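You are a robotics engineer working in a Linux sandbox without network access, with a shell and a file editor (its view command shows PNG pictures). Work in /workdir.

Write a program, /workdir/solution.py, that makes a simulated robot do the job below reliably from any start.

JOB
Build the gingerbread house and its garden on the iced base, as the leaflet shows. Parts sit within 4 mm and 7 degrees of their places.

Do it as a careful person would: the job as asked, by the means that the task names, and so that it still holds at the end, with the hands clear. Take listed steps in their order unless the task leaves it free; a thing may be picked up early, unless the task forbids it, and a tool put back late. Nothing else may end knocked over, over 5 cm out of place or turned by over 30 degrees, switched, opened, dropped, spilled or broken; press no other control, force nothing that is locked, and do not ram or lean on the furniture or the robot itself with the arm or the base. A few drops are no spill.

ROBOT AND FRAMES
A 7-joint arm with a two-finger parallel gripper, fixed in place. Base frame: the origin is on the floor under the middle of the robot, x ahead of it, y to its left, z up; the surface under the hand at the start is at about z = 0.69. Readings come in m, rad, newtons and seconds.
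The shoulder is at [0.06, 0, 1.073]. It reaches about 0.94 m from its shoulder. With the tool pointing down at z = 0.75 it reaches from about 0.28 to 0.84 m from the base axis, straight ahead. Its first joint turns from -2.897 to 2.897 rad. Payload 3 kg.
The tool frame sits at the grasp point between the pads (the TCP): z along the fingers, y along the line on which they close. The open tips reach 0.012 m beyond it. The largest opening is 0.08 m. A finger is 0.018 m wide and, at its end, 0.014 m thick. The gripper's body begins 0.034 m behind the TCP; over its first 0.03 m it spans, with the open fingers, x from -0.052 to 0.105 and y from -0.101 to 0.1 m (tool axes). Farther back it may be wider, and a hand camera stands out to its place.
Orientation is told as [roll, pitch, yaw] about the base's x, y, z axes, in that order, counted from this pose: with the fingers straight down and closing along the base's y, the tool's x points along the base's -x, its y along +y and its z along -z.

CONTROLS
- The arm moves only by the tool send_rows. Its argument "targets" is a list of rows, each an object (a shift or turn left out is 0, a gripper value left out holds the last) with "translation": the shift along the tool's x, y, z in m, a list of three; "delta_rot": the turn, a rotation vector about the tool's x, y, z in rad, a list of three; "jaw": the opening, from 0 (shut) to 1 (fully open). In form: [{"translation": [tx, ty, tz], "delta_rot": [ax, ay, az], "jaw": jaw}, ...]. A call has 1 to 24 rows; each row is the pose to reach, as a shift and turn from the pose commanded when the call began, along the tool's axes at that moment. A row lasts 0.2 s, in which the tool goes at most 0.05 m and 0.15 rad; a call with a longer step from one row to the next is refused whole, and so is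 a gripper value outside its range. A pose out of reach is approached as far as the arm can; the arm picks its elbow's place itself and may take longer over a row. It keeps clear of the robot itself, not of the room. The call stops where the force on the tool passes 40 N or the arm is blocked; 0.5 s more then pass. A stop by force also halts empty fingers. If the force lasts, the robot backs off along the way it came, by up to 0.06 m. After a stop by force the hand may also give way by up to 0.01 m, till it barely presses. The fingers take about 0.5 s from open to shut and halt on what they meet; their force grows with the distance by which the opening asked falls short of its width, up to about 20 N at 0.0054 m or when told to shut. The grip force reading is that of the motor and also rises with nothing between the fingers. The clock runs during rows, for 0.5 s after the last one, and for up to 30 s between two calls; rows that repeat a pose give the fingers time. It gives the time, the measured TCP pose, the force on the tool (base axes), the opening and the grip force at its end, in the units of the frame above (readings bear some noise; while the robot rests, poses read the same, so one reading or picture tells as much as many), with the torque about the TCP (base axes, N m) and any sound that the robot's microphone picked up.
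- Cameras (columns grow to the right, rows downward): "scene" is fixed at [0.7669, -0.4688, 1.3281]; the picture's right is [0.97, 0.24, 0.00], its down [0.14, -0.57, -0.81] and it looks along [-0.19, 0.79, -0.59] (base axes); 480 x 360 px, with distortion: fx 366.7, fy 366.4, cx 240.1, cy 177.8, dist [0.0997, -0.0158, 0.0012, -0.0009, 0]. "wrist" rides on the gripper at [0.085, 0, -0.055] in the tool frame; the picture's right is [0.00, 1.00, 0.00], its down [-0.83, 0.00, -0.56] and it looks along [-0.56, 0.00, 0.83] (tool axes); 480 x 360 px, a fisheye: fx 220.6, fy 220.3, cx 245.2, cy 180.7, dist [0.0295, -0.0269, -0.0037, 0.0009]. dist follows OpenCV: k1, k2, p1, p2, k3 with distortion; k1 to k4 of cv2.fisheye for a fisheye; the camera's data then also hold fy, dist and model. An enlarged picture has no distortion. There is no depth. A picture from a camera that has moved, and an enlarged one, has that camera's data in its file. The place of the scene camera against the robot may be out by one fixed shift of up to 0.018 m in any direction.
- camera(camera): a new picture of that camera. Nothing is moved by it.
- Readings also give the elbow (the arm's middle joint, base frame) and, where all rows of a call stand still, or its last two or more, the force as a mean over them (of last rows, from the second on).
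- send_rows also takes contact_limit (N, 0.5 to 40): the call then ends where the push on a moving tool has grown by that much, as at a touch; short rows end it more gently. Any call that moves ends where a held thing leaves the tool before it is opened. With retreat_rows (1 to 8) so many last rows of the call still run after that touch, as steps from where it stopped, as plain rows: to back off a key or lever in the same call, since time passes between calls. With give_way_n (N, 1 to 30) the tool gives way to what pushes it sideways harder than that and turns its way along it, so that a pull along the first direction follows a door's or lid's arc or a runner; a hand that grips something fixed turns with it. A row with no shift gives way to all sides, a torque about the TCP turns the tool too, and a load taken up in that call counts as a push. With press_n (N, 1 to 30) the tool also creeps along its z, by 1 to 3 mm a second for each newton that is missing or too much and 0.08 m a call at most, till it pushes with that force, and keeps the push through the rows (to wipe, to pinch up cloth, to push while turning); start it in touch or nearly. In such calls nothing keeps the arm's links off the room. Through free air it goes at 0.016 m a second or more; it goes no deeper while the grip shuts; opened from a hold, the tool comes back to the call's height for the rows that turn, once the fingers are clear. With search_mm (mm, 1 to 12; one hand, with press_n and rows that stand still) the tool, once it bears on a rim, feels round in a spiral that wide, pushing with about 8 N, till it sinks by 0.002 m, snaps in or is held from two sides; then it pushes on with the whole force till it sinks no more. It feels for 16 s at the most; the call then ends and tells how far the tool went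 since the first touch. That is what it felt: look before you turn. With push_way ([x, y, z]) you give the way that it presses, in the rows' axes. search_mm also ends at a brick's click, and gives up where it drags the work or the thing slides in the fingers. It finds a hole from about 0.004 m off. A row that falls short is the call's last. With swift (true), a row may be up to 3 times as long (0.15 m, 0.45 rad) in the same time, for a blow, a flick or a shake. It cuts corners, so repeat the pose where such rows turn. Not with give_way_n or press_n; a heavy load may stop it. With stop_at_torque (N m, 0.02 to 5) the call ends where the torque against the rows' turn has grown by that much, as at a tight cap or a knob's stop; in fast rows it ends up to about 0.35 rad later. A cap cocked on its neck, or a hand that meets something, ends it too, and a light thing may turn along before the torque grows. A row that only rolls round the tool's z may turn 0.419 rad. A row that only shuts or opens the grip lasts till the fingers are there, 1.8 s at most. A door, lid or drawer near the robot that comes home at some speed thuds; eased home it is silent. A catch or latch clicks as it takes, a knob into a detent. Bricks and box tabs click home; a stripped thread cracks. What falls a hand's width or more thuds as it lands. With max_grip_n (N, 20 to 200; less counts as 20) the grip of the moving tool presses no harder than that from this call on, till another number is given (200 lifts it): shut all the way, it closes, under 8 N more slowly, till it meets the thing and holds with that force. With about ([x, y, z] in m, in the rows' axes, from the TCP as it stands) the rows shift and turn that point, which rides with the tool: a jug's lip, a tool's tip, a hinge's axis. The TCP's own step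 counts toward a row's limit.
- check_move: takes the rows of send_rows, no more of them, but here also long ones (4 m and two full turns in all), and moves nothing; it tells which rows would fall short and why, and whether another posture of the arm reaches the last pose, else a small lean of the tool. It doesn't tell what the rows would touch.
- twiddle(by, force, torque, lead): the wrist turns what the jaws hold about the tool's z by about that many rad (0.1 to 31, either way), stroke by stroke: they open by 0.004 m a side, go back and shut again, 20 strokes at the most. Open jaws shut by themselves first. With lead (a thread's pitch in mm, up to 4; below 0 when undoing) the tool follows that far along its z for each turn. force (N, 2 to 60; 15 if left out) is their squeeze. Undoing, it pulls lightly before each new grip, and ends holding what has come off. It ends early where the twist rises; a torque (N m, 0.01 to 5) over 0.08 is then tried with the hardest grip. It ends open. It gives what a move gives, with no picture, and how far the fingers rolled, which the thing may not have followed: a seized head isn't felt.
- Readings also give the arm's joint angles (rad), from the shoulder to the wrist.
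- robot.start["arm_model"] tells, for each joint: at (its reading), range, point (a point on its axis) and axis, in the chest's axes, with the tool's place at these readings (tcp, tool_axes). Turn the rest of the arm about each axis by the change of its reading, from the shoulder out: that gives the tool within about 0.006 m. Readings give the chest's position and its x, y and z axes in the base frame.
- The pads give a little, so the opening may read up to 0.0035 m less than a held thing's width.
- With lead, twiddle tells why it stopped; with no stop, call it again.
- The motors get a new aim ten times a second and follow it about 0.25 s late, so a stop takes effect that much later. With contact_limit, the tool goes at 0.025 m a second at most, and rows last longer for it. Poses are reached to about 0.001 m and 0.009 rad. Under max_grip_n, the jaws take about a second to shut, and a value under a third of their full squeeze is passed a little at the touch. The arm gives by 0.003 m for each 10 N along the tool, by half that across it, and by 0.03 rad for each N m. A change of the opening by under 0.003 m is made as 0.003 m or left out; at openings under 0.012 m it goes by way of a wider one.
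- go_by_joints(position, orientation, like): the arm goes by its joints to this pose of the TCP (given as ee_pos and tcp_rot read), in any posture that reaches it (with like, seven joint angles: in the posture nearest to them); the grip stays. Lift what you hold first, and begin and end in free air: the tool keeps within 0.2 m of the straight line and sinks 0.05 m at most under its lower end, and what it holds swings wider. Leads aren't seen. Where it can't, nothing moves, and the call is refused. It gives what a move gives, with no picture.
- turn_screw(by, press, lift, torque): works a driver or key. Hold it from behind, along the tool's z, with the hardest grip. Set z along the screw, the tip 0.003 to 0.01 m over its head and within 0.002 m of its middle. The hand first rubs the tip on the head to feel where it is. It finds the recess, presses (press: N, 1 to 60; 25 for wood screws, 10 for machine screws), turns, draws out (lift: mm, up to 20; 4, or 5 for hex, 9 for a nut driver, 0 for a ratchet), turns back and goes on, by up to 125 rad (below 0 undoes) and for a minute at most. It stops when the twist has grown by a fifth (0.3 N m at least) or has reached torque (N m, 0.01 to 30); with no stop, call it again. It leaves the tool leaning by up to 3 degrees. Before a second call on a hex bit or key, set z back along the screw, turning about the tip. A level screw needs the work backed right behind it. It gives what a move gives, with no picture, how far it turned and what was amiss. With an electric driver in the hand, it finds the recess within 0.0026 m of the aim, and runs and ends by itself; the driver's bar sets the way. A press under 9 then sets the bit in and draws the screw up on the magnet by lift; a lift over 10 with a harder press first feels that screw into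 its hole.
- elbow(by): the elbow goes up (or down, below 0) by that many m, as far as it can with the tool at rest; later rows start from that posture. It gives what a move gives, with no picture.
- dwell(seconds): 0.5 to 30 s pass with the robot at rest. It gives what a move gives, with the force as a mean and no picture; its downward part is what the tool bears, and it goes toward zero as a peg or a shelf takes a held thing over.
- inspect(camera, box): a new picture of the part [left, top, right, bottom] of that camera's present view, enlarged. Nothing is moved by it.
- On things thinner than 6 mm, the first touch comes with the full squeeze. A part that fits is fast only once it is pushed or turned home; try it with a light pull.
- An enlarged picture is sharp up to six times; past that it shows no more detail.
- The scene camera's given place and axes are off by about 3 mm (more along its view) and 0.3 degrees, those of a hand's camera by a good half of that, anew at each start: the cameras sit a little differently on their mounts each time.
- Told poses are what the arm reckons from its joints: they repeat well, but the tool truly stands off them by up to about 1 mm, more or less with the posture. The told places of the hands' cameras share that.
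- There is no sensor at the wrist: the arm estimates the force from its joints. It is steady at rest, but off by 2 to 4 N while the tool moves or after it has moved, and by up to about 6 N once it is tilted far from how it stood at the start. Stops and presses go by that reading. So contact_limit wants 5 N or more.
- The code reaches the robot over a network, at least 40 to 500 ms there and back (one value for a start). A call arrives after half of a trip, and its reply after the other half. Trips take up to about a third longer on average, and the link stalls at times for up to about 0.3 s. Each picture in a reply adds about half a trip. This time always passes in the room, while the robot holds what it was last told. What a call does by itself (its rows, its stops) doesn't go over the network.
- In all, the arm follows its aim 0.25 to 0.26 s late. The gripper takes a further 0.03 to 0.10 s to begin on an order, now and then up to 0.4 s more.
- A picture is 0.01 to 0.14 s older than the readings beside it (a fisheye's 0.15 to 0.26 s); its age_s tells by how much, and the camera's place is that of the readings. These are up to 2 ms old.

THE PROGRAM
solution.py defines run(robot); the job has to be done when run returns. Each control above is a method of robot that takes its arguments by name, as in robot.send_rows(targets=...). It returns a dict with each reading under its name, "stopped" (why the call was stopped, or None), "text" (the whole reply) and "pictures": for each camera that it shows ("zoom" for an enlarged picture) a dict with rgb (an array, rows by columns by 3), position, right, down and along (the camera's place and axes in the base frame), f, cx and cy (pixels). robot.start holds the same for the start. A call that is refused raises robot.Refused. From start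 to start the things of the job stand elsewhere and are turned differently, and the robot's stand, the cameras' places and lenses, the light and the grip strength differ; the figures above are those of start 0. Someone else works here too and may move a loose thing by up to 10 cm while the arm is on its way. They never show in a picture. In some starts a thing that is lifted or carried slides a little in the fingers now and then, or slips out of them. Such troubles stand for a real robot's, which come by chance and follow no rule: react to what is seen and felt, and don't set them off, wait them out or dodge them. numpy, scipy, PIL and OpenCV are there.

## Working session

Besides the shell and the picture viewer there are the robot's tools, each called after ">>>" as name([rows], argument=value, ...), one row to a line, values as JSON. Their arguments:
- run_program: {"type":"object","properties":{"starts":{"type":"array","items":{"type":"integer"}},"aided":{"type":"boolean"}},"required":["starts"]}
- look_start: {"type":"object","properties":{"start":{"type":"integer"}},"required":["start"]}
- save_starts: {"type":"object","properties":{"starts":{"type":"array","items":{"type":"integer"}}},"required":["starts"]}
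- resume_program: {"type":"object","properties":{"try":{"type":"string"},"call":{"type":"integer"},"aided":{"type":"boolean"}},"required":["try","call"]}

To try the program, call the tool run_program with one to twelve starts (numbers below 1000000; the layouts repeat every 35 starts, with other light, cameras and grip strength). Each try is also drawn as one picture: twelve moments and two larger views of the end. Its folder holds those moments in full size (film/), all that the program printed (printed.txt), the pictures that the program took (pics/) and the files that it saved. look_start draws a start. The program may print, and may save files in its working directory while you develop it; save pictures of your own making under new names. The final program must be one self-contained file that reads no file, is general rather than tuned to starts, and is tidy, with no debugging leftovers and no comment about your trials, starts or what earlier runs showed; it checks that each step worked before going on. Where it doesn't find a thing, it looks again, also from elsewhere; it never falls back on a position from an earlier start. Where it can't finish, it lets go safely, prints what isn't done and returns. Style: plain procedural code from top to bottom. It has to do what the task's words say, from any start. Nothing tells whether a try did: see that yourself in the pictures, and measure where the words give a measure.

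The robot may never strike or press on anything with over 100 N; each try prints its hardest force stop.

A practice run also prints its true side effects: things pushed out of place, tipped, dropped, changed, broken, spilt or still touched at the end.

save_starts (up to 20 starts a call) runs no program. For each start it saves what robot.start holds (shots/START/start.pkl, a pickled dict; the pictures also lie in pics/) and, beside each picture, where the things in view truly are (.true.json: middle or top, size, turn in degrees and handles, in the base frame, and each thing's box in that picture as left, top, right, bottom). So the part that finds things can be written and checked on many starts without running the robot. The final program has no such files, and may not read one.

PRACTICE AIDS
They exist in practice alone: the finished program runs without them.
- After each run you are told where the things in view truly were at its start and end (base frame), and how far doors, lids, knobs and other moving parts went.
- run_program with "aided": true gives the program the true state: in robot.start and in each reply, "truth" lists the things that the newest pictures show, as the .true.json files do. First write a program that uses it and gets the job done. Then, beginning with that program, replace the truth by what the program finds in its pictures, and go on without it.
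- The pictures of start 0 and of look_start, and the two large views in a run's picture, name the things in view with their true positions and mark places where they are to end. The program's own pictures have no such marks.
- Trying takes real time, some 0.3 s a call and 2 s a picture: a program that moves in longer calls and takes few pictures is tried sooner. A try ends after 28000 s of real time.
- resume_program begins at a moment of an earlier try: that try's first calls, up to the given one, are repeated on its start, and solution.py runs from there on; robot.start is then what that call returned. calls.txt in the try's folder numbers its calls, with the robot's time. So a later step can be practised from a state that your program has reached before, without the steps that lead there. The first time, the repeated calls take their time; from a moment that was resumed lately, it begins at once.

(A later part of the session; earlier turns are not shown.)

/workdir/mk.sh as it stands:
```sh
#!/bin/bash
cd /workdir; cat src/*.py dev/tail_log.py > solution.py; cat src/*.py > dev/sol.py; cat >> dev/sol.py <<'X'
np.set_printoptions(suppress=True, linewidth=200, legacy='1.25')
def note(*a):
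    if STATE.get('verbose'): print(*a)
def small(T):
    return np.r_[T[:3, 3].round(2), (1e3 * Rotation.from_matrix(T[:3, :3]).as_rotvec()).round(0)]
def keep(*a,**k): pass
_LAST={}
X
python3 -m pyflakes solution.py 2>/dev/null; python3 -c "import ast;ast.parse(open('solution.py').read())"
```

```bash
cd /workdir; cat src/f_plan.py
```

```text
# ---------------------------------------------------------------- planning

def obstacles(without=None):
    """Points on the icing, the parts and the holders, and in the room behind the base that is left to the leaflet."""
    icing = grid(np.arange(PLATE_X[0], PLATE_X[1] + 1, 5), np.arange(PLATE_Y[0], PLATE_Y[1] + 1, 5), 0)
    things = [skin_of(thing) for thing in others_than(without) + STATE['holders']]
    return np.vstack([apply(STATE['house'], icing.reshape(-1, 3)), STATE['leaflet'], *things])


def box_distances(boxes, pose, points):
    """How far each box, given in the frame of a pose, stays from the points and the mat; 20 mm at the most."""
    local = apply(inv(pose), points)
    local = local[((local > boxes[:, :3].min(0) - 20) & (local < boxes[:, 3:].max(0) + 20)).all(1)]
    apart = np.maximum(boxes[:, None, :3] - local, local - boxes[:, None, 3:]).clip(0)
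    lowest = pose[2, 3] + np.minimum(boxes[:, :3] * pose[2, :3], boxes[:, 3:] * pose[2, :3]).sum(1)
    return np.minimum(norm(apart, axis=-1).min(1, initial=20), lowest - STATE['house'][2, 3] - MAT)


def clearance(pose, gap, points):
    """The room around the hand; the fingers are allowed 4 mm less than the rest."""
    distances = box_distances(hand_boxes(gap), pose, points)
    return min(distances[:4].min() + 4, distances[4:].min())


def effort(spot):
    """Grows as the arm gets stretched or folded, or as its last joint nears a stop."""
    twist, (reach, bend) = abs(spot[3] - bearing(spot) - 45), posture(spot)
    return (max(0, reach - 650) / 15 + max(0, 280 - reach) / 15 + max(0, twist - 125) / 12 + max(0, -bend) / 12
            + max(0, -22 - bend) / 3 + abs(spot[5]) / 4 + max(0, reach - 700) / 3 + 99 * (reach > 716))


def route(here, goal, gap, part=None, held=None):
    """The spots of a way up, across and down, no higher than the hand and a part held in it need."""
    points = obstacles(part)

    def free(spot):
        if part:
            body = SHAPES[part['kind']]['skin']
            box, pose = np.r_[body.min(0), body.max(0)][None], pose_of(spot) @ held
            if min(box_distances(box, shift(0, 0, -sag) @ pose, points)[0] for sag in (0, 20)) < 12:
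                return False
        return clearance(pose_of(spot), gap, points) >= 14

    for height in np.arange(min(here[2], goal[2]), 1100, 15):
        start, end = at_height(here, max(here[2], height)), at_height(goal, max(goal[2], height))
        if all(free(spot) for spot in cut_up([start, start, end], 15, 8)[::-1]):
            break
    return [start, start, end, end, goal, goal]


def travel(goal, gap=None, part=None, held=None):
    return go(*route(spot_of(STATE['aim']), goal, max(gap or 0, opening()), part, held), gap=gap)


def gap_for(width):
    return min(width + 12, 80)


@cache
def grasps(kind):
    """The ways to hold a kind of part, as (cost, width, pose of the tool in the part's frame, family)."""
    found = []
    for family, (width, frame, heights, offsets, tilts) in enumerate(GRIPS[kind]):
        for z, tilt in product(heights, tilts):
            tip = np.abs(apply(turn('y', tilt), [(9, 0, 12), (-9, 0, 12)])[:, 0]).max()
            lying = tip + 1.2 - SHAPES[kind]['skin'][:, 1].max()
            for x in offsets or (lying, lying - 4):
                awkward = tilt / 12 + abs(x) / 3 if offsets else tilts.index(tilt) / 2 + (x - lying) / 2
                found += [(5 * family + (z - heights[0]) / 2 + awkward, width,
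                           frame @ pose_of([side * x, 0, z, 0, side * tilt, 0]), family)
                          for side in (1, -1)[:1 + bool(x or tilt)]]
    return found


def plans(part, source, goal):
    """Yields ways to move a part from a pose to a goal, the roomy and easy ones first."""
    kind, others = part['kind'], obstacles(part)
    choices = [grasp for grasp in grasps(kind) if part.get('missed', []).count(grasp[3]) < 2]
    spins = range(0, 360, 15 if kind in ROUND else 180)
    poses = [[pose @ turn('z', spin) for spin in spins] for pose in (source, goal['pose'])]
    yaw, options = spot_of(STATE['aim'])[3], []
    poses[1] = [shift(0, 0, max(0, goal['seating'][2])) @ pose for pose in poses[1]]
    near = [others[norm(others - pose[:3, 3], axis=1) < 350] for pose in (source, goal['pose'])]

    @cache
    def room(end, spin, index):
        hand, gap = poses[end][spin] @ choices[index][2], gap_for(choices[index][1])
        least = clearance(hand, gap, near[end][::11])
        for back, rise in ((0, 0), (15, 0), (BACK_OFF, 0), (0, 15), (0, 40)):
            if least > 4.2:
                points = near[end] if rise else np.vstack([near[end], apply(poses[end][spin], SHAPES[kind]['skin'])])
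                least = min(least, clearance(shift(0, 0, rise) @ hand @ shift(0, 0, -back), gap, points))
        return least

    def usable(end, grasp):
        hands = [(spin, pose @ grasp) for spin, pose in enumerate(poses[end])]
        spots = [(spin, spot_of(hand)) for spin, hand in hands if abs(hand[2, 1]) < .5 and hand[2, 2] < -.4]
        return [(effort(spot), spin, spot[3]) for spin, spot in spots]

    for index, (cost, _, grasp, _) in enumerate(choices):
        picks = usable(0, grasp)
        options += [(cost + e0 + e1 + (abs(y0 - y1) + abs(y0 - yaw)) / 150, False, index, s0, s1)
                    for e1, s1, y1 in (usable(1, grasp) if picks else []) for e0, s0, y0 in picks if e0 + e1 < 99]
    heapify(options)
    while options:
        cost, weighed, index, s0, s1 = heappop(options)
        if weighed:
            _, width, grasp, family = choices[index]
            yield dict(goal, cost=cost, width=width, grasp=grasp, family=family, source=poses[0][s0],
                       room=(room(0, s0, index), room(1, s1, index)),  # DEV
                       spin=turn('z', spins[s1]))
        elif room(1, s1, index) > 4.2 and room(0, s0, index) > 4.2:
            tightness = max(0, 7.5 - min(room(0, s0, index), room(1, s1, index)))
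            heappush(options, (cost + .6 * tightness ** 2, True, index, s0, s1))


def way_in(kind, held, plan):
    """The last spots of the way to a goal, from free air to a little above the seat."""
    target, height = plan['pose'] @ plan['spin'], plan['seating'][0] + 24

    def over(height, twist=0):
        return spot_of(shift(0, 0, height) @ target @ turn('z', twist) @ inv(held))

    if kind == 'door' and plan['place'] is not None:
        return [moved(over(height), STATE['house'][:3, :3] @ (0, -22, 0)), over(height)]
    if kind == 'wall' and plan['place'] is not None:
        twist = min((30, -30), key=lambda twist: effort(over(42, twist)) + abs(over(42, twist)[3] - over(42)[3]) / 30)
        return [over(102, twist), over(42, twist), over(42), over(height)]
    return [over(height)]


def seats(part, place):
    """Yields the goals in which a part stands upright: its place, then the empty holders that take it."""
    kind = part['kind']
    uphill = shift(4 * np.sign(place[2, 0]), 0, 0) if kind == 'roof panel' else np.eye(4)
    yield {'pose': STATE['house'] @ place @ uphill, 'seating': SEATING[kind], 'place': place, 'fallen': False}
    for holder in sorted(STATE['holders'], key=lambda holder: (holder['for'] != kind, HOLDERS[holder['for']])):
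        if all(norm(skin_of(other) - holder['pose'][:3, 3], axis=1).min() > 12 for other in STATE['parts']):
            if HOLDERS[holder['for']] >= HOLDERS.get(kind, 99) and (kind == holder['for'] or part['fallen']):
                yield {'pose': holder['pose'], 'seating': IN_HOLDER, 'place': None, 'fallen': kind != holder['for']}
            if holder['for'] == 'gable' and kind == 'wall' and abs(part['pose'][2, 1]) > .7:
                for spin in (0, 180):
                    on_side = turn('z', spin) @ shift(-40.3, 0, 39.4) @ turn('y', 90)
                    yield {'pose': holder['pose'] @ on_side, 'seating': IN_HOLDER, 'place': None, 'fallen': True}


def laid_down(pose):
    return {'pose': pose, 'seating': ON_MAT, 'place': None, 'fallen': True}


def free_patches(part):
    """Yields poses in the house frame in which a part can lie free: on the mat, and a flat one on the icing too."""
    kind, points = part['kind'], apply(inv(STATE['house']), obstacles(part))
    for floor, count in ((MAT, 3), (0, 2 * (kind in HOLDERS))):
        things = KDTree(points[(floor + 1 < points[:, 2]) & (points[:, 2] < 150), :2])
        area = STATE['mat'] if floor else cv2.convexHull(base_corners(np.eye(4))[:, :2].astype(np.float32))

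        def room(places):
            inside = [cv2.pointPolygonTest(area, tuple(place), True) for place in places]
            return np.minimum(things.query(places)[0], inside)

        patches = grid(np.arange(-460, 461, 10), np.arange(-260, 141, 10), 0).reshape(-1, 3)
        merit = room(patches[:, :2]).clip(None, 55) - abs(norm(apply(STATE['house'], patches)[:, :2], axis=1) - 560) / 20
        for _ in range(count):
            patch = patches[merit.argmax()]
            merit[norm(patches - patch, axis=1) < 100] = -np.inf
            for yaw in range(0, 360, 45):
                pose = shift(*patch[:2], floor - MAT) @ turn('z', yaw) @ rests(kind, True)[0]
                if room(apply(pose, SHAPES[kind]['edges'][::9])[:, :2]).min() > 4:
                    yield pose


def stations(part, place):
    """Yields goals in free places from which a part may go on to a seat with a new grip, the most promising first."""
    stops = []
    for pose in [*free_patches(part), *(shift(x, y, 0) for x, y in LEDGES if part['kind'] in GUMDROPS)]:
        onward = (next(plans(part, STATE['house'] @ pose, seat), None) for seat in seats(part, place))
        stops += [(plan['cost'], STATE['house'] @ pose) for plan in islice(filter(None, onward), 2)]
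    note('stops', [round(c, 1) for c, _ in stops])
    for pose in {pose.tobytes(): pose for _, pose in sorted(stops, key=lambda stop: stop[0])}.values():
        yield laid_down(pose)


def workable(part, source, goals):
    """The best plan from a pose to the first of the goals to which the arm can follow the whole way, or None."""
    for goal in goals:
        tried = set()
        for plan in plans(part, source, goal):
            hand, held, gap = plan['source'] @ plan['grasp'], inv(plan['grasp']), gap_for(plan['width'])
            pick, put = spot_of(hand), spot_of(plan['pose'] @ plan['spin'] @ plan['grasp'])
            manner = tuple((np.r_[pick[3:], put[3:]] / [25, 7, 20, 25, 7, 20]).round())
            if manner in tried:
                continue
            tried.add(manner)
            last = way_in(part['kind'], held, plan)
            if reachable(*route(spot_of(STATE['aim']), spot_of(hand @ shift(0, 0, -BACK_OFF)), gap), pick,
                         *route(pick, last[0], gap, part, held), *last, put):
                note('plan', len(tried), round(plan['cost'], 1), np.round(plan['room'], 1), plan['width'], plan['grasp'][:3, 3].round(), pick.round(), put.round(), 'final' if plan['place'] is not None else 'STATION')
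                return plan
            if len(tried) > 40:
                break
        note('no plan', len(tried))
    return None


def workable_plan(part, place):
    """A plan that takes a part to its place, to a holder, or else to a station from which it can go on; or None."""
    plan = workable(part, part['pose'], seats(part, place))
    for station in [] if plan else stations(part, place):
        plan = workable(part, part['pose'], [station])
        if plan and workable(part, station['pose'], seats(part, place)):
            return plan
        plan = None
    return plan


def drags(part):
    """Yields short slides of a lying part, as lists of motions, that bring it to where there is room to grip it."""
    body, points = skin_of(part), obstacles(part)
    middle, blocking = body.mean(0), KDTree(points[points[:, 2] > body[:, 2].min() + 2.5])
    options = product((0, 25, 50, 80, 120), range(0, 360, 20), (0, 35, -35, 70, -70))
    rated = []
    for length, direction, spin in [option for option in options if option[0] or not option[1]][1:]:
        slide = apply(turn('z', direction), [length, 0, 0])
        way = [shift(*middle + share * slide) @ turn('z', share * spin) @ shift(*-middle)
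               for share in np.linspace(0, 1, 3 + length // 15 + abs(spin) // 20)]
        ends = apply(inv(STATE['house']), [middle, middle + slide, middle + 1.25 * slide])
        if len(set(on_plate(*ends[:, :2].T))) == 1 and cv2.pointPolygonTest(STATE['mat'], ends[1, :2], True) > 0:
            if all(blocking.query(apply(motion, body), distance_upper_bound=9)[0].min() > 2.2 for motion in way[1:]):
                end = way[-1] @ part['pose']
                plan = next(plans(part, end, laid_down(end)), None)
                rated += [(plan['cost'] + length / 15 + abs(spin) / 20, way)] if plan else []
    note('drags', len(rated))
    for _, way in sorted(rated, key=lambda entry: entry[0]):
        yield way


def workable_drag(part):
    """The spots along which the shut fingertips, set on top of a lying part, can drag it into the open; or None."""
    body, points = skin_of(part), obstacles(part)
    near = body[norm(body[:, :2] - body[:, :2].mean(0), axis=1) < 7]
    hands = [pose_of([*body[:, :2].mean(0), near[:, 2].max(), yaw, tilt, 0]) @ shift(9 * np.sign(tilt), 0, -12)
             for yaw in range(0, 360, 15) for tilt in (0, 15, -15, 30, -28, 42)] if len(near) else []
    hands = [hand for hand in hands if all(clearance(shift(0, 0, z) @ hand, 0, points) > 6.5 for z in (0, 20, 50))]
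    hands.sort(key=lambda hand: effort(spot_of(hand)) + abs(spot_of(hand)[4]) / 8)
    for way in islice(drags(part), 12 if hands else 0):
        free = (hand for hand in hands if all(clearance(motion @ hand, 0, points) > 6.5 for motion in way))
        for hand in islice(free, 4):
            spots = np.array([spot_of(motion @ hand) for motion in way])
            spots[:, 3] = np.unwrap(spots[:, 3], period=360)
            if reachable(*route(spot_of(STATE['aim']), moved(spots[0], (0, 0, 15)), 0), spots[0], spots[-1]):
                _LAST['drag'] = way[-1]
                return spots
    return None


def spot_above(thing, yaw, distances, slant=0, part=None):
    """A spot with this yaw from which the wrist camera looks down on a thing at about a slant, or None."""
    body, points = skin_of(thing), obstacles(part)
    top = np.r_[body[:, :2].mean(0), body[:, 2].max()]
    spots = [(abs(34 - tilt - above - slant) / 8 + distance / 50, viewpoint(top, yaw, tilt, distance, above))
             for tilt in (-15, 0, 15, 30, 45) for above in (19, 0) for distance in distances]
    for _, spot in sorted(spots, key=lambda entry: entry[0] + effort(entry[1]))[:20]:
        if clearance(pose_of(spot), 80, points) >= 15 and reachable(*route(spot_of(STATE['aim']), spot, 80)):
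            return spot
    return None
```

```bash
cd /workdir; cat src/g_job.py
```

```text
# ---------------------------------------------------------------- looking

def spots_over_mat(offset):
    """Spots for pictures of the whole mat: along its front, and back over its middle with the hand turned."""
    house, row = STATE['house'], np.array([-330, -210, -90, 90, 210, 330]) + offset
    spots = [spot_of(house @ pose_of([x, -110 - offset, 250, 90, -5, 0])) for x in row]
    for x in row[::-1]:
        point = apply(house, [x, -30 - offset, 0])
        spots.append(min((viewpoint(point, heading(house) + yaw, 15, 290, 19) for yaw in (0, 180)),
                         key=lambda spot: effort(spot) + abs(spot[3] - spots[-1][3]) / 60))
    return spots


def spots_around(point):
    """Spots for pictures of a place on the mat, from above and from three sides."""
    point = np.r_[point[:2], STATE['house'][2, 3]]
    return [viewpoint(point, bearing(point) + swing, tilt, 290, 19)
            for swing, tilt in ((-70, -10), (0, 15), (0, -10), (110, -10), (110, 35))]


def survey(spots, wanted, fallen):
    """Takes pictures from the spots and looks in them for the wanted parts."""
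    views = []
    for spot in spots:
        if reachable(spot) and travel(spot, 80):
            views.append(photo())
            keep('survey', views[-1])
    if views:
        search(views, wanted, fallen)


def pictures_of(part, yaw, angles, count):
    """Yields up to so many close pictures of a part, each at a swing of the hand from the yaw and at a slant."""
    for swing, slant in angles:
        spot = spot_above(part, yaw + swing, (130, 160, 200, 250), slant) if count else None
        if spot is not None and travel(spot, 80):
            count -= 1
            yield close_up(box_around(part))


def look_alikes(part):
    """The poses of a fallen part that are easily mistaken for its own: slid along the stick, or end for end."""
    if part['kind'] == 'ridge stick':
        return [part['pose'] @ shift(x, 0, 0) for x in range(-40, 41, 10)]
    middle = shift(*SHAPES[part['kind']]['within'].mean(0))
    return [part['pose'] @ middle @ turn('y', flip) @ inv(middle)
            for flip in (0, 180)[:1 + (abs(part['pose'][2, 2]) < .5)]]


def level(part):
    """Takes a fallen part that is measured to lie nearly flat on the mat or the icing to lie just so."""
    pose = part['pose']
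    if part['kind'] in ROUND:
        pose = pose @ turn('z', np.degrees(np.arctan2(-pose[2, 0], pose[2, 1])))
    axis, middle = abs(pose[2, :3]).argmax(), shift(*skin_of(part).mean(0))
    tilt = np.cross(pose[:3, axis] * np.sign(pose[2, axis]), (0, 0, 1))
    part['pose'] = middle @ nudge([0, 0, 0, *1000 * tilt]) @ inv(middle) @ pose if norm(tilt) < .08 else pose
    for floor in (MAT, 0):
        above = skin_of(part)[:, 2].min() - STATE['house'][2, 3] - floor
        if abs(above) < 3.5:
            part['pose'] = shift(0, 0, -above) @ part['pose']


def measure(part, yaw):
    """Looks down on a loose part, from several sides if it has fallen, and measures its pose. False if it is gone."""
    if part['fallen']:
        views = list(pictures_of(part, yaw, ((-80, 25), (80, 25), (0, 25), (0, 0), (-40, 25), (40, 25)), 4))
        guesses, slack = look_alikes(part), LYING
    else:
        views = list(pictures_of(part, yaw, ((0, 0), (40, 0), (-40, 0)), 1))
        guesses, slack = [part['pose']], STANDING
    for view in views: keep('look', view, kind=part['kind'], pose=part['pose'], fallen=part['fallen'])
    if not views:
        return False
    fits = [fit_part(views, part, guess, slack, (6, 4, 2.5, 1.5, 1)) for guess in guesses]
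    note('look', len(views), [round(f[1], 2) for f in fits], small(inv(part['pose']) @ max(fits, key=lambda fit: fit[1])[0]))
    part['pose'], share, _ = max(fits, key=lambda fit: fit[1])
    if part['fallen']:
        level(part)
    return share > .45


def is_gone(part, view):
    """Whether a picture shows where a part should be, but not its outline."""
    _, share, shown = fit_part([view], part, part['pose'], (2, 2, 0, 0, 0, 20), (3, 2, 1.5))
    note('there', round(share, 2), shown)
    return shown > 30 and share < .4


def stands(part):
    """Checks from two sides that a part is where it was put, and follows the base if that has been shifted."""
    views = []
    for view in pictures_of(part, spot_of(STATE['aim'])[3], ((0, 10), (-70, 30), (70, 30), (-35, 30), (35, 30)), 2):
        keep('after', view, kind=part['kind'], target=part['pose'], place=part['place'], fallen=part['fallen'])
        views.append(view)
        if len(views) == 1 and part['place'] is not None:
            follow_base(close_up(base_corners(STATE['house'])))
    if not views:
        return True
    slack = [2] * 3 + [0 if part['kind'] in ROUND else 40] * 3
    pose, share, shown = fit_part(views, part, part['pose'], slack, (5, 3, 2, 1.5))
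    note('stands', len(views), round(share, 2), shown, round(astray(part, pose), 1))
    return shown < 30 or share > .5 and astray(part, pose) < 4


# ---------------------------------------------------------------- handling

def settle(point, target):
    """Shifts the tool until a point that rides with it is at the target."""
    for _ in range(4):
        error = target - apply(tool(), point)
        if norm(error[:2]) < .35 and norm(error) < .9:
            break
        go(moved(spot_of(STATE['aim']), error))


def holds(plan):
    return abs(opening() + 1 - plan['width']) < 2.5 + plan['width'] / 20


def let_go(plan):
    set_jaws(gap_for(plan['width']), 2)
    go(spot_of(STATE['aim'] @ shift(0, 0, -BACK_OFF)), stride=8)


def pick_up(part, plan):
    """Takes a part and lifts it clear of its holder. Gives its pose in the hand, or None."""
    hand = plan['source'] @ plan['grasp']
    if not travel(spot_of(hand @ shift(0, 0, -BACK_OFF)), gap_for(plan['width'])):
        return None
    view = close_up(box_around(part))
    keep('pregrasp', view, kind=part['kind'], pose=part['pose'])
    if is_gone(part, view):
        return None
    if go(spot_of(hand), stride=4, contact_limit=8):
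        settle(np.zeros(3), hand[:3, 3])
    else:
        go_up(1)
    error = inv(hand) @ tool()
    if norm(error[:3, 3]) < 3.5:
        swing = np.degrees(np.arctan2(error[0, 2], error[2, 2]))
        held = inv(plan['grasp'] @ shift(error[0, 3], 0, error[2, 3]) @ turn('y', swing))
        set_jaws(0, 3, max_grip_n=20)
        note('grip', small(error), opening(), STATE['reading']['joint angles'])
        keep('gripped', close_up(box_around({'kind': part['kind'], 'pose': tool() @ held}, 12)), kind=part['kind'], held=held)
        part['missed'] = [] if holds(plan) or not part['fallen'] else part.get('missed', []) + [plan['family']]
        if holds(plan) and go_up(20, stride=4) and holds(plan):
            return held
    note('PICK FAILED', small(error), opening())
    let_go(plan)
    return None


def drag(part):
    """Drags a lying part that leaves no room for the fingers into the open, pressing lightly on its top."""
    spots = workable_drag(part)
    if spots is None: _LAST['noplan'] = 1
    if spots is not None and travel(moved(spots[0], (0, 0, 15)), 0):
        go(moved(spots[0], (0, 0, -4)), stride=2, contact_limit=6)
        start = tool()
        go(*[at_height(spot, start[2, 3]) for spot in spots[1:]], stride=4, press_n=8, push_way=(-start[2, :3]).tolist())
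        note('dragged', spots[0].round(), spots[-1].round(), spot_of(tool()).round(), STATE['reading']['force'])
        STATE['aim'], part['pose'] = tool(), shift(0, 0, start[2, 3] - tool()[2, 3]) @ tool() @ inv(start) @ part['pose']
        go_up(25, stride=6)


def lower(held, plan, offset, start):
    """Lowers the held part into its seat from a height, a little to one side. Gives the height that it reaches."""
    foot, target = held[:3, 3], plan['pose'] @ plan['spin']
    seat, aside = target[:3, 3], apply(turn('z', heading(plan['pose'] @ EDGES) - 90), [*offset, 0])

    def height():
        return apply(tool(), foot)[2] - seat[2]

    if go_up(start - height(), stride=3, contact_limit=7):
        go(moved(spot_of(target @ inv(held)), aside + [0, 0, start]), stride=3)
        settle(foot, seat + aside + [0, 0, start])
        go_up(plan['seating'][2] - height(), stride=1.2, contact_limit=7)
    note('lower', offset, (apply(tool(), foot) - seat).round(1), bool(STATE['reading']['stopped']), STATE['reading']['force'], opening())
    return height()


def insert(held, plan):
    """Puts the held part into its seat, feeling around where it meets a rim. True once it is in.

    A part that has slid down in the fingers stops early too. A touch beside its slot tells by how much it has slid.
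    """
    entry, caught, _ = plan['seating']
    height, slide = lower(held, plan, (0, 0), entry + 2.5), 0
    if height >= caught and holds(plan) and entry <= IN_SLOT[0]:
        height = lower(held, plan, (0, -6), height + entry + 2.5)
        slide = max(0, height - entry)
    for offset in FEELING:
        if height - slide < caught or not holds(plan):
            break
        height = lower(held, plan, offset, height + 2.5)
    return height - slide < caught


def put_down(part, held, plan):
    """Carries the held part to its goal and puts it in, if need be after a new look at the base. True if it went in."""
    def carry(spot):
        arrived = travel(spot, None, part, held) and holds(plan)
        part['pose'] = tool() @ held
        return arrived

    for again in (False, True):
        if again and plan['place'] is not None:
            house, middle = STATE['house'], apply(STATE['house'], [0, -35, 0])
            if carry(viewpoint(middle, spot_of(STATE['aim'])[3], 10, 330, 24)):
                follow_base(close_up(base_corners(house)))
            plan = dict(plan, pose=STATE['house'] @ inv(house) @ plan['pose'])
        way = way_in(part['kind'], held, plan)
        if holds(plan) and carry(way[0]):
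            note('carried', opening(), STATE['reading']['joint angles'])
            keep('lead', close_up(box_around(part, 12)), kind=part['kind'], held=held)
            keep('lead scene', photo('scene'), kind=part['kind'], held=held)
            if plan['place'] is not None and not again and base_shift(close_up(base_corners(STATE['house'])))[1] > 5:
                continue
            if go(*way, stride=3, contact_limit=7) and insert(held, plan):
                part.update(pose=plan['pose'] @ plan['spin'], place=plan['place'], fallen=plan['fallen'])
                return True
            note('NOT IN')
            if holds(plan):
                go(*way[::-1], stride=6)
        if not holds(plan):
            note('LOST', STATE['reading']['time_s'], (inv(STATE['house']) @ tool())[:3, 3].round())
            break
    return False


# ---------------------------------------------------------------- the job

def choose(name, kind, place):
    """The loose part for a step: the right gable, or the one of a pair that leaves the other an easy way, too."""
    loose = [part for part in STATE['parts'] if part['kind'] == kind and part['place'] is None]
    if kind == 'gable':
        loose = [part for part in loose if (part['pink'] > .15) == (name == 'heart gable')]

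    def cost(part, place):
        return next(plans(part, part['pose'], next(seats(part, place))), {'cost': 99})['cost']

    if len(loose) == 2:
        twin = next(other for other_name, other_kind, other in STEPS if other_kind == kind and other_name != name)
        return min((loose, loose[::-1]), key=lambda pair: cost(pair[0], place) + cost(pair[1], twin))[0]
    return loose[0] if loose else None


def find_again(kind, place, point):
    """Looks for a part that was last seen at a point: in its place, near the point, then all over the mat.

    Gives the part, or None.
    """
    known = len(STATE['parts'])
    part = {'kind': kind, 'pose': STATE['house'] @ place, 'place': None, 'fallen': True}
    if point is not None and norm((point - part['pose'][:3, 3])[:2]) < 60 and measure(part, bearing(point) + 45):
        STATE['parts'].append(part)
    for spots in ([] if point is None else [spots_around(point)]) + [spots_over_mat(0), spots_over_mat(40)]:
        if len(STATE['parts']) == known:
            unwind()
            survey(spots, [kind], True)
    if len(STATE['parts']) > known: note('found', (inv(STATE['house']) @ STATE['parts'][-1]['pose']).round(2)[2:3, :3], (inv(STATE['house']) @ STATE['parts'][-1]['pose']).round()[:3, 3])
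    return STATE['parts'][-1] if len(STATE['parts']) > known else None


def move_part(part, place):
    """One try to take a part to its place, or to where it is easier to grip. False if it is not to be seen after it."""
    first = None if part['fallen'] else workable_plan(part, place)
    if not measure(part, spot_of(first['source'] @ first['grasp'])[3] if first else bearing(part['pose'][:3, 3]) + 45):
        return False
    plan = first and workable_plan(part, place)
    if not plan or plan['cost'] > first['cost'] + 3 or plan['place'] is None:
        unwind(always=True)
        plan = workable_plan(part, place)
    if plan is None and part['fallen']:
        drag(part)
    held = plan and pick_up(part, plan)
    if held is None:
        return True
    back = dict(plan, pose=plan['source'], spin=np.eye(4), seating=ON_MAT if part['fallen'] else IN_HOLDER,
                place=None, fallen=part['fallen'])
    inserted = put_down(part, held, plan) or holds(plan) and put_down(part, held, back)
    if not inserted and holds(plan):
        go_up(-80, stride=3, contact_limit=7)
    if part['place'] is not None:
        part['pose'] = STATE['house'] @ place
    let_go(plan)
    unwind()
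    return inserted and (part['place'] is None or stands(part))


def do_step(name, kind, place):
    """Brings a part to its place. False if that fails."""
    part, last_seen = choose(name, kind, place), None
    for _ in range(12):
        note('=====', name, _, STATE['reading']['time_s'])
        if _LAST.pop('noplan', 0): return False
        unwind(always=True)
        if part is None:
            part = find_again(kind, place, last_seen)
            if part is None:
                return False
            part = choose(name, kind, place) if kind == 'gable' else part
        elif astray(part, STATE['house'] @ place) < 3.5:
            part.update(pose=STATE['house'] @ place, place=place, fallen=False)
        elif not move_part(part, place):
            part, last_seen, STATE['parts'] = None, part['pose'][:3, 3], others_than(part)
        if part is not None and part['place'] is not None:
            return True
    return False


def straighten(gable):
    """Sets a gable upright if a wall has tipped it in its slot, by closing the fingers on it where it should be."""
    for _ in range(2):
        unwind(always=True)
        plan = None if stands(gable) else workable_plan(gable, gable['place'])
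        if plan is None:
            return
        hand = plan['source'] @ plan['grasp']
        note('STRAIGHTEN')
        if travel(spot_of(hand @ shift(0, 0, -BACK_OFF)), 38) and go(spot_of(hand), stride=4, contact_limit=8):
            set_jaws(0, 3, max_grip_n=20)
        let_go(plan)


def prepare(robot):
    """Finds the base and the parts. False if the base is not to be found."""
    STATE.update(robot=robot, reading=robot.start, parts=[], holders=[], white={},
                 mount={'wrist': np.eye(4), 'scene': np.eye(4)})
    STATE['aim'] = tool()
    STATE['wrist camera'] = inv(tool()) @ as_view(robot.start['pictures']['wrist'], 'wrist')['pose']
    house = find_base()
    go(at_height(spot_of(STATE['aim']), max(tool()[2, 3], 980)))
    if house is None or not calibrate(house):
        return False
    board = grid(np.arange(-160, 161, 10), np.arange(0, 290, 10), 0).reshape(-1, 3)
    STATE['leaflet'] = apply(STATE['house'] @ shift(0, 135, MAT) @ turn('x', 72), board)
    survey(spots_over_mat(0), [kind for _, kind, _ in STEPS], False)
    STATE['holders'] = [{'kind': part['kind'] + ' holder', 'for': part['kind'], 'pose': part['pose']}
                        for part in STATE['parts'] if part['kind'] in HOLDERS]
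    return True


def run(robot):
    left = [name for name, _, _ in STEPS]
    if prepare(robot):
        for name, kind, place in STEPS:
            if not do_step(name, kind, place):
                break
            left.remove(name)
            for part in STATE['parts']:
                if name == 'right wall' and part['kind'] == 'gable':
                    straighten(part)
        travel(at_height(spot_of(STATE['aim']), max(tool()[2, 3], 950)), 80)
    print('Not done: ' + ', '.join(left) if left else 'The house and its garden are built.')
```

```bash
cd /workdir; ./mk.sh; rm -rf dev/src_019; cp -r src dev/src_019
```

```text
(no output)
```

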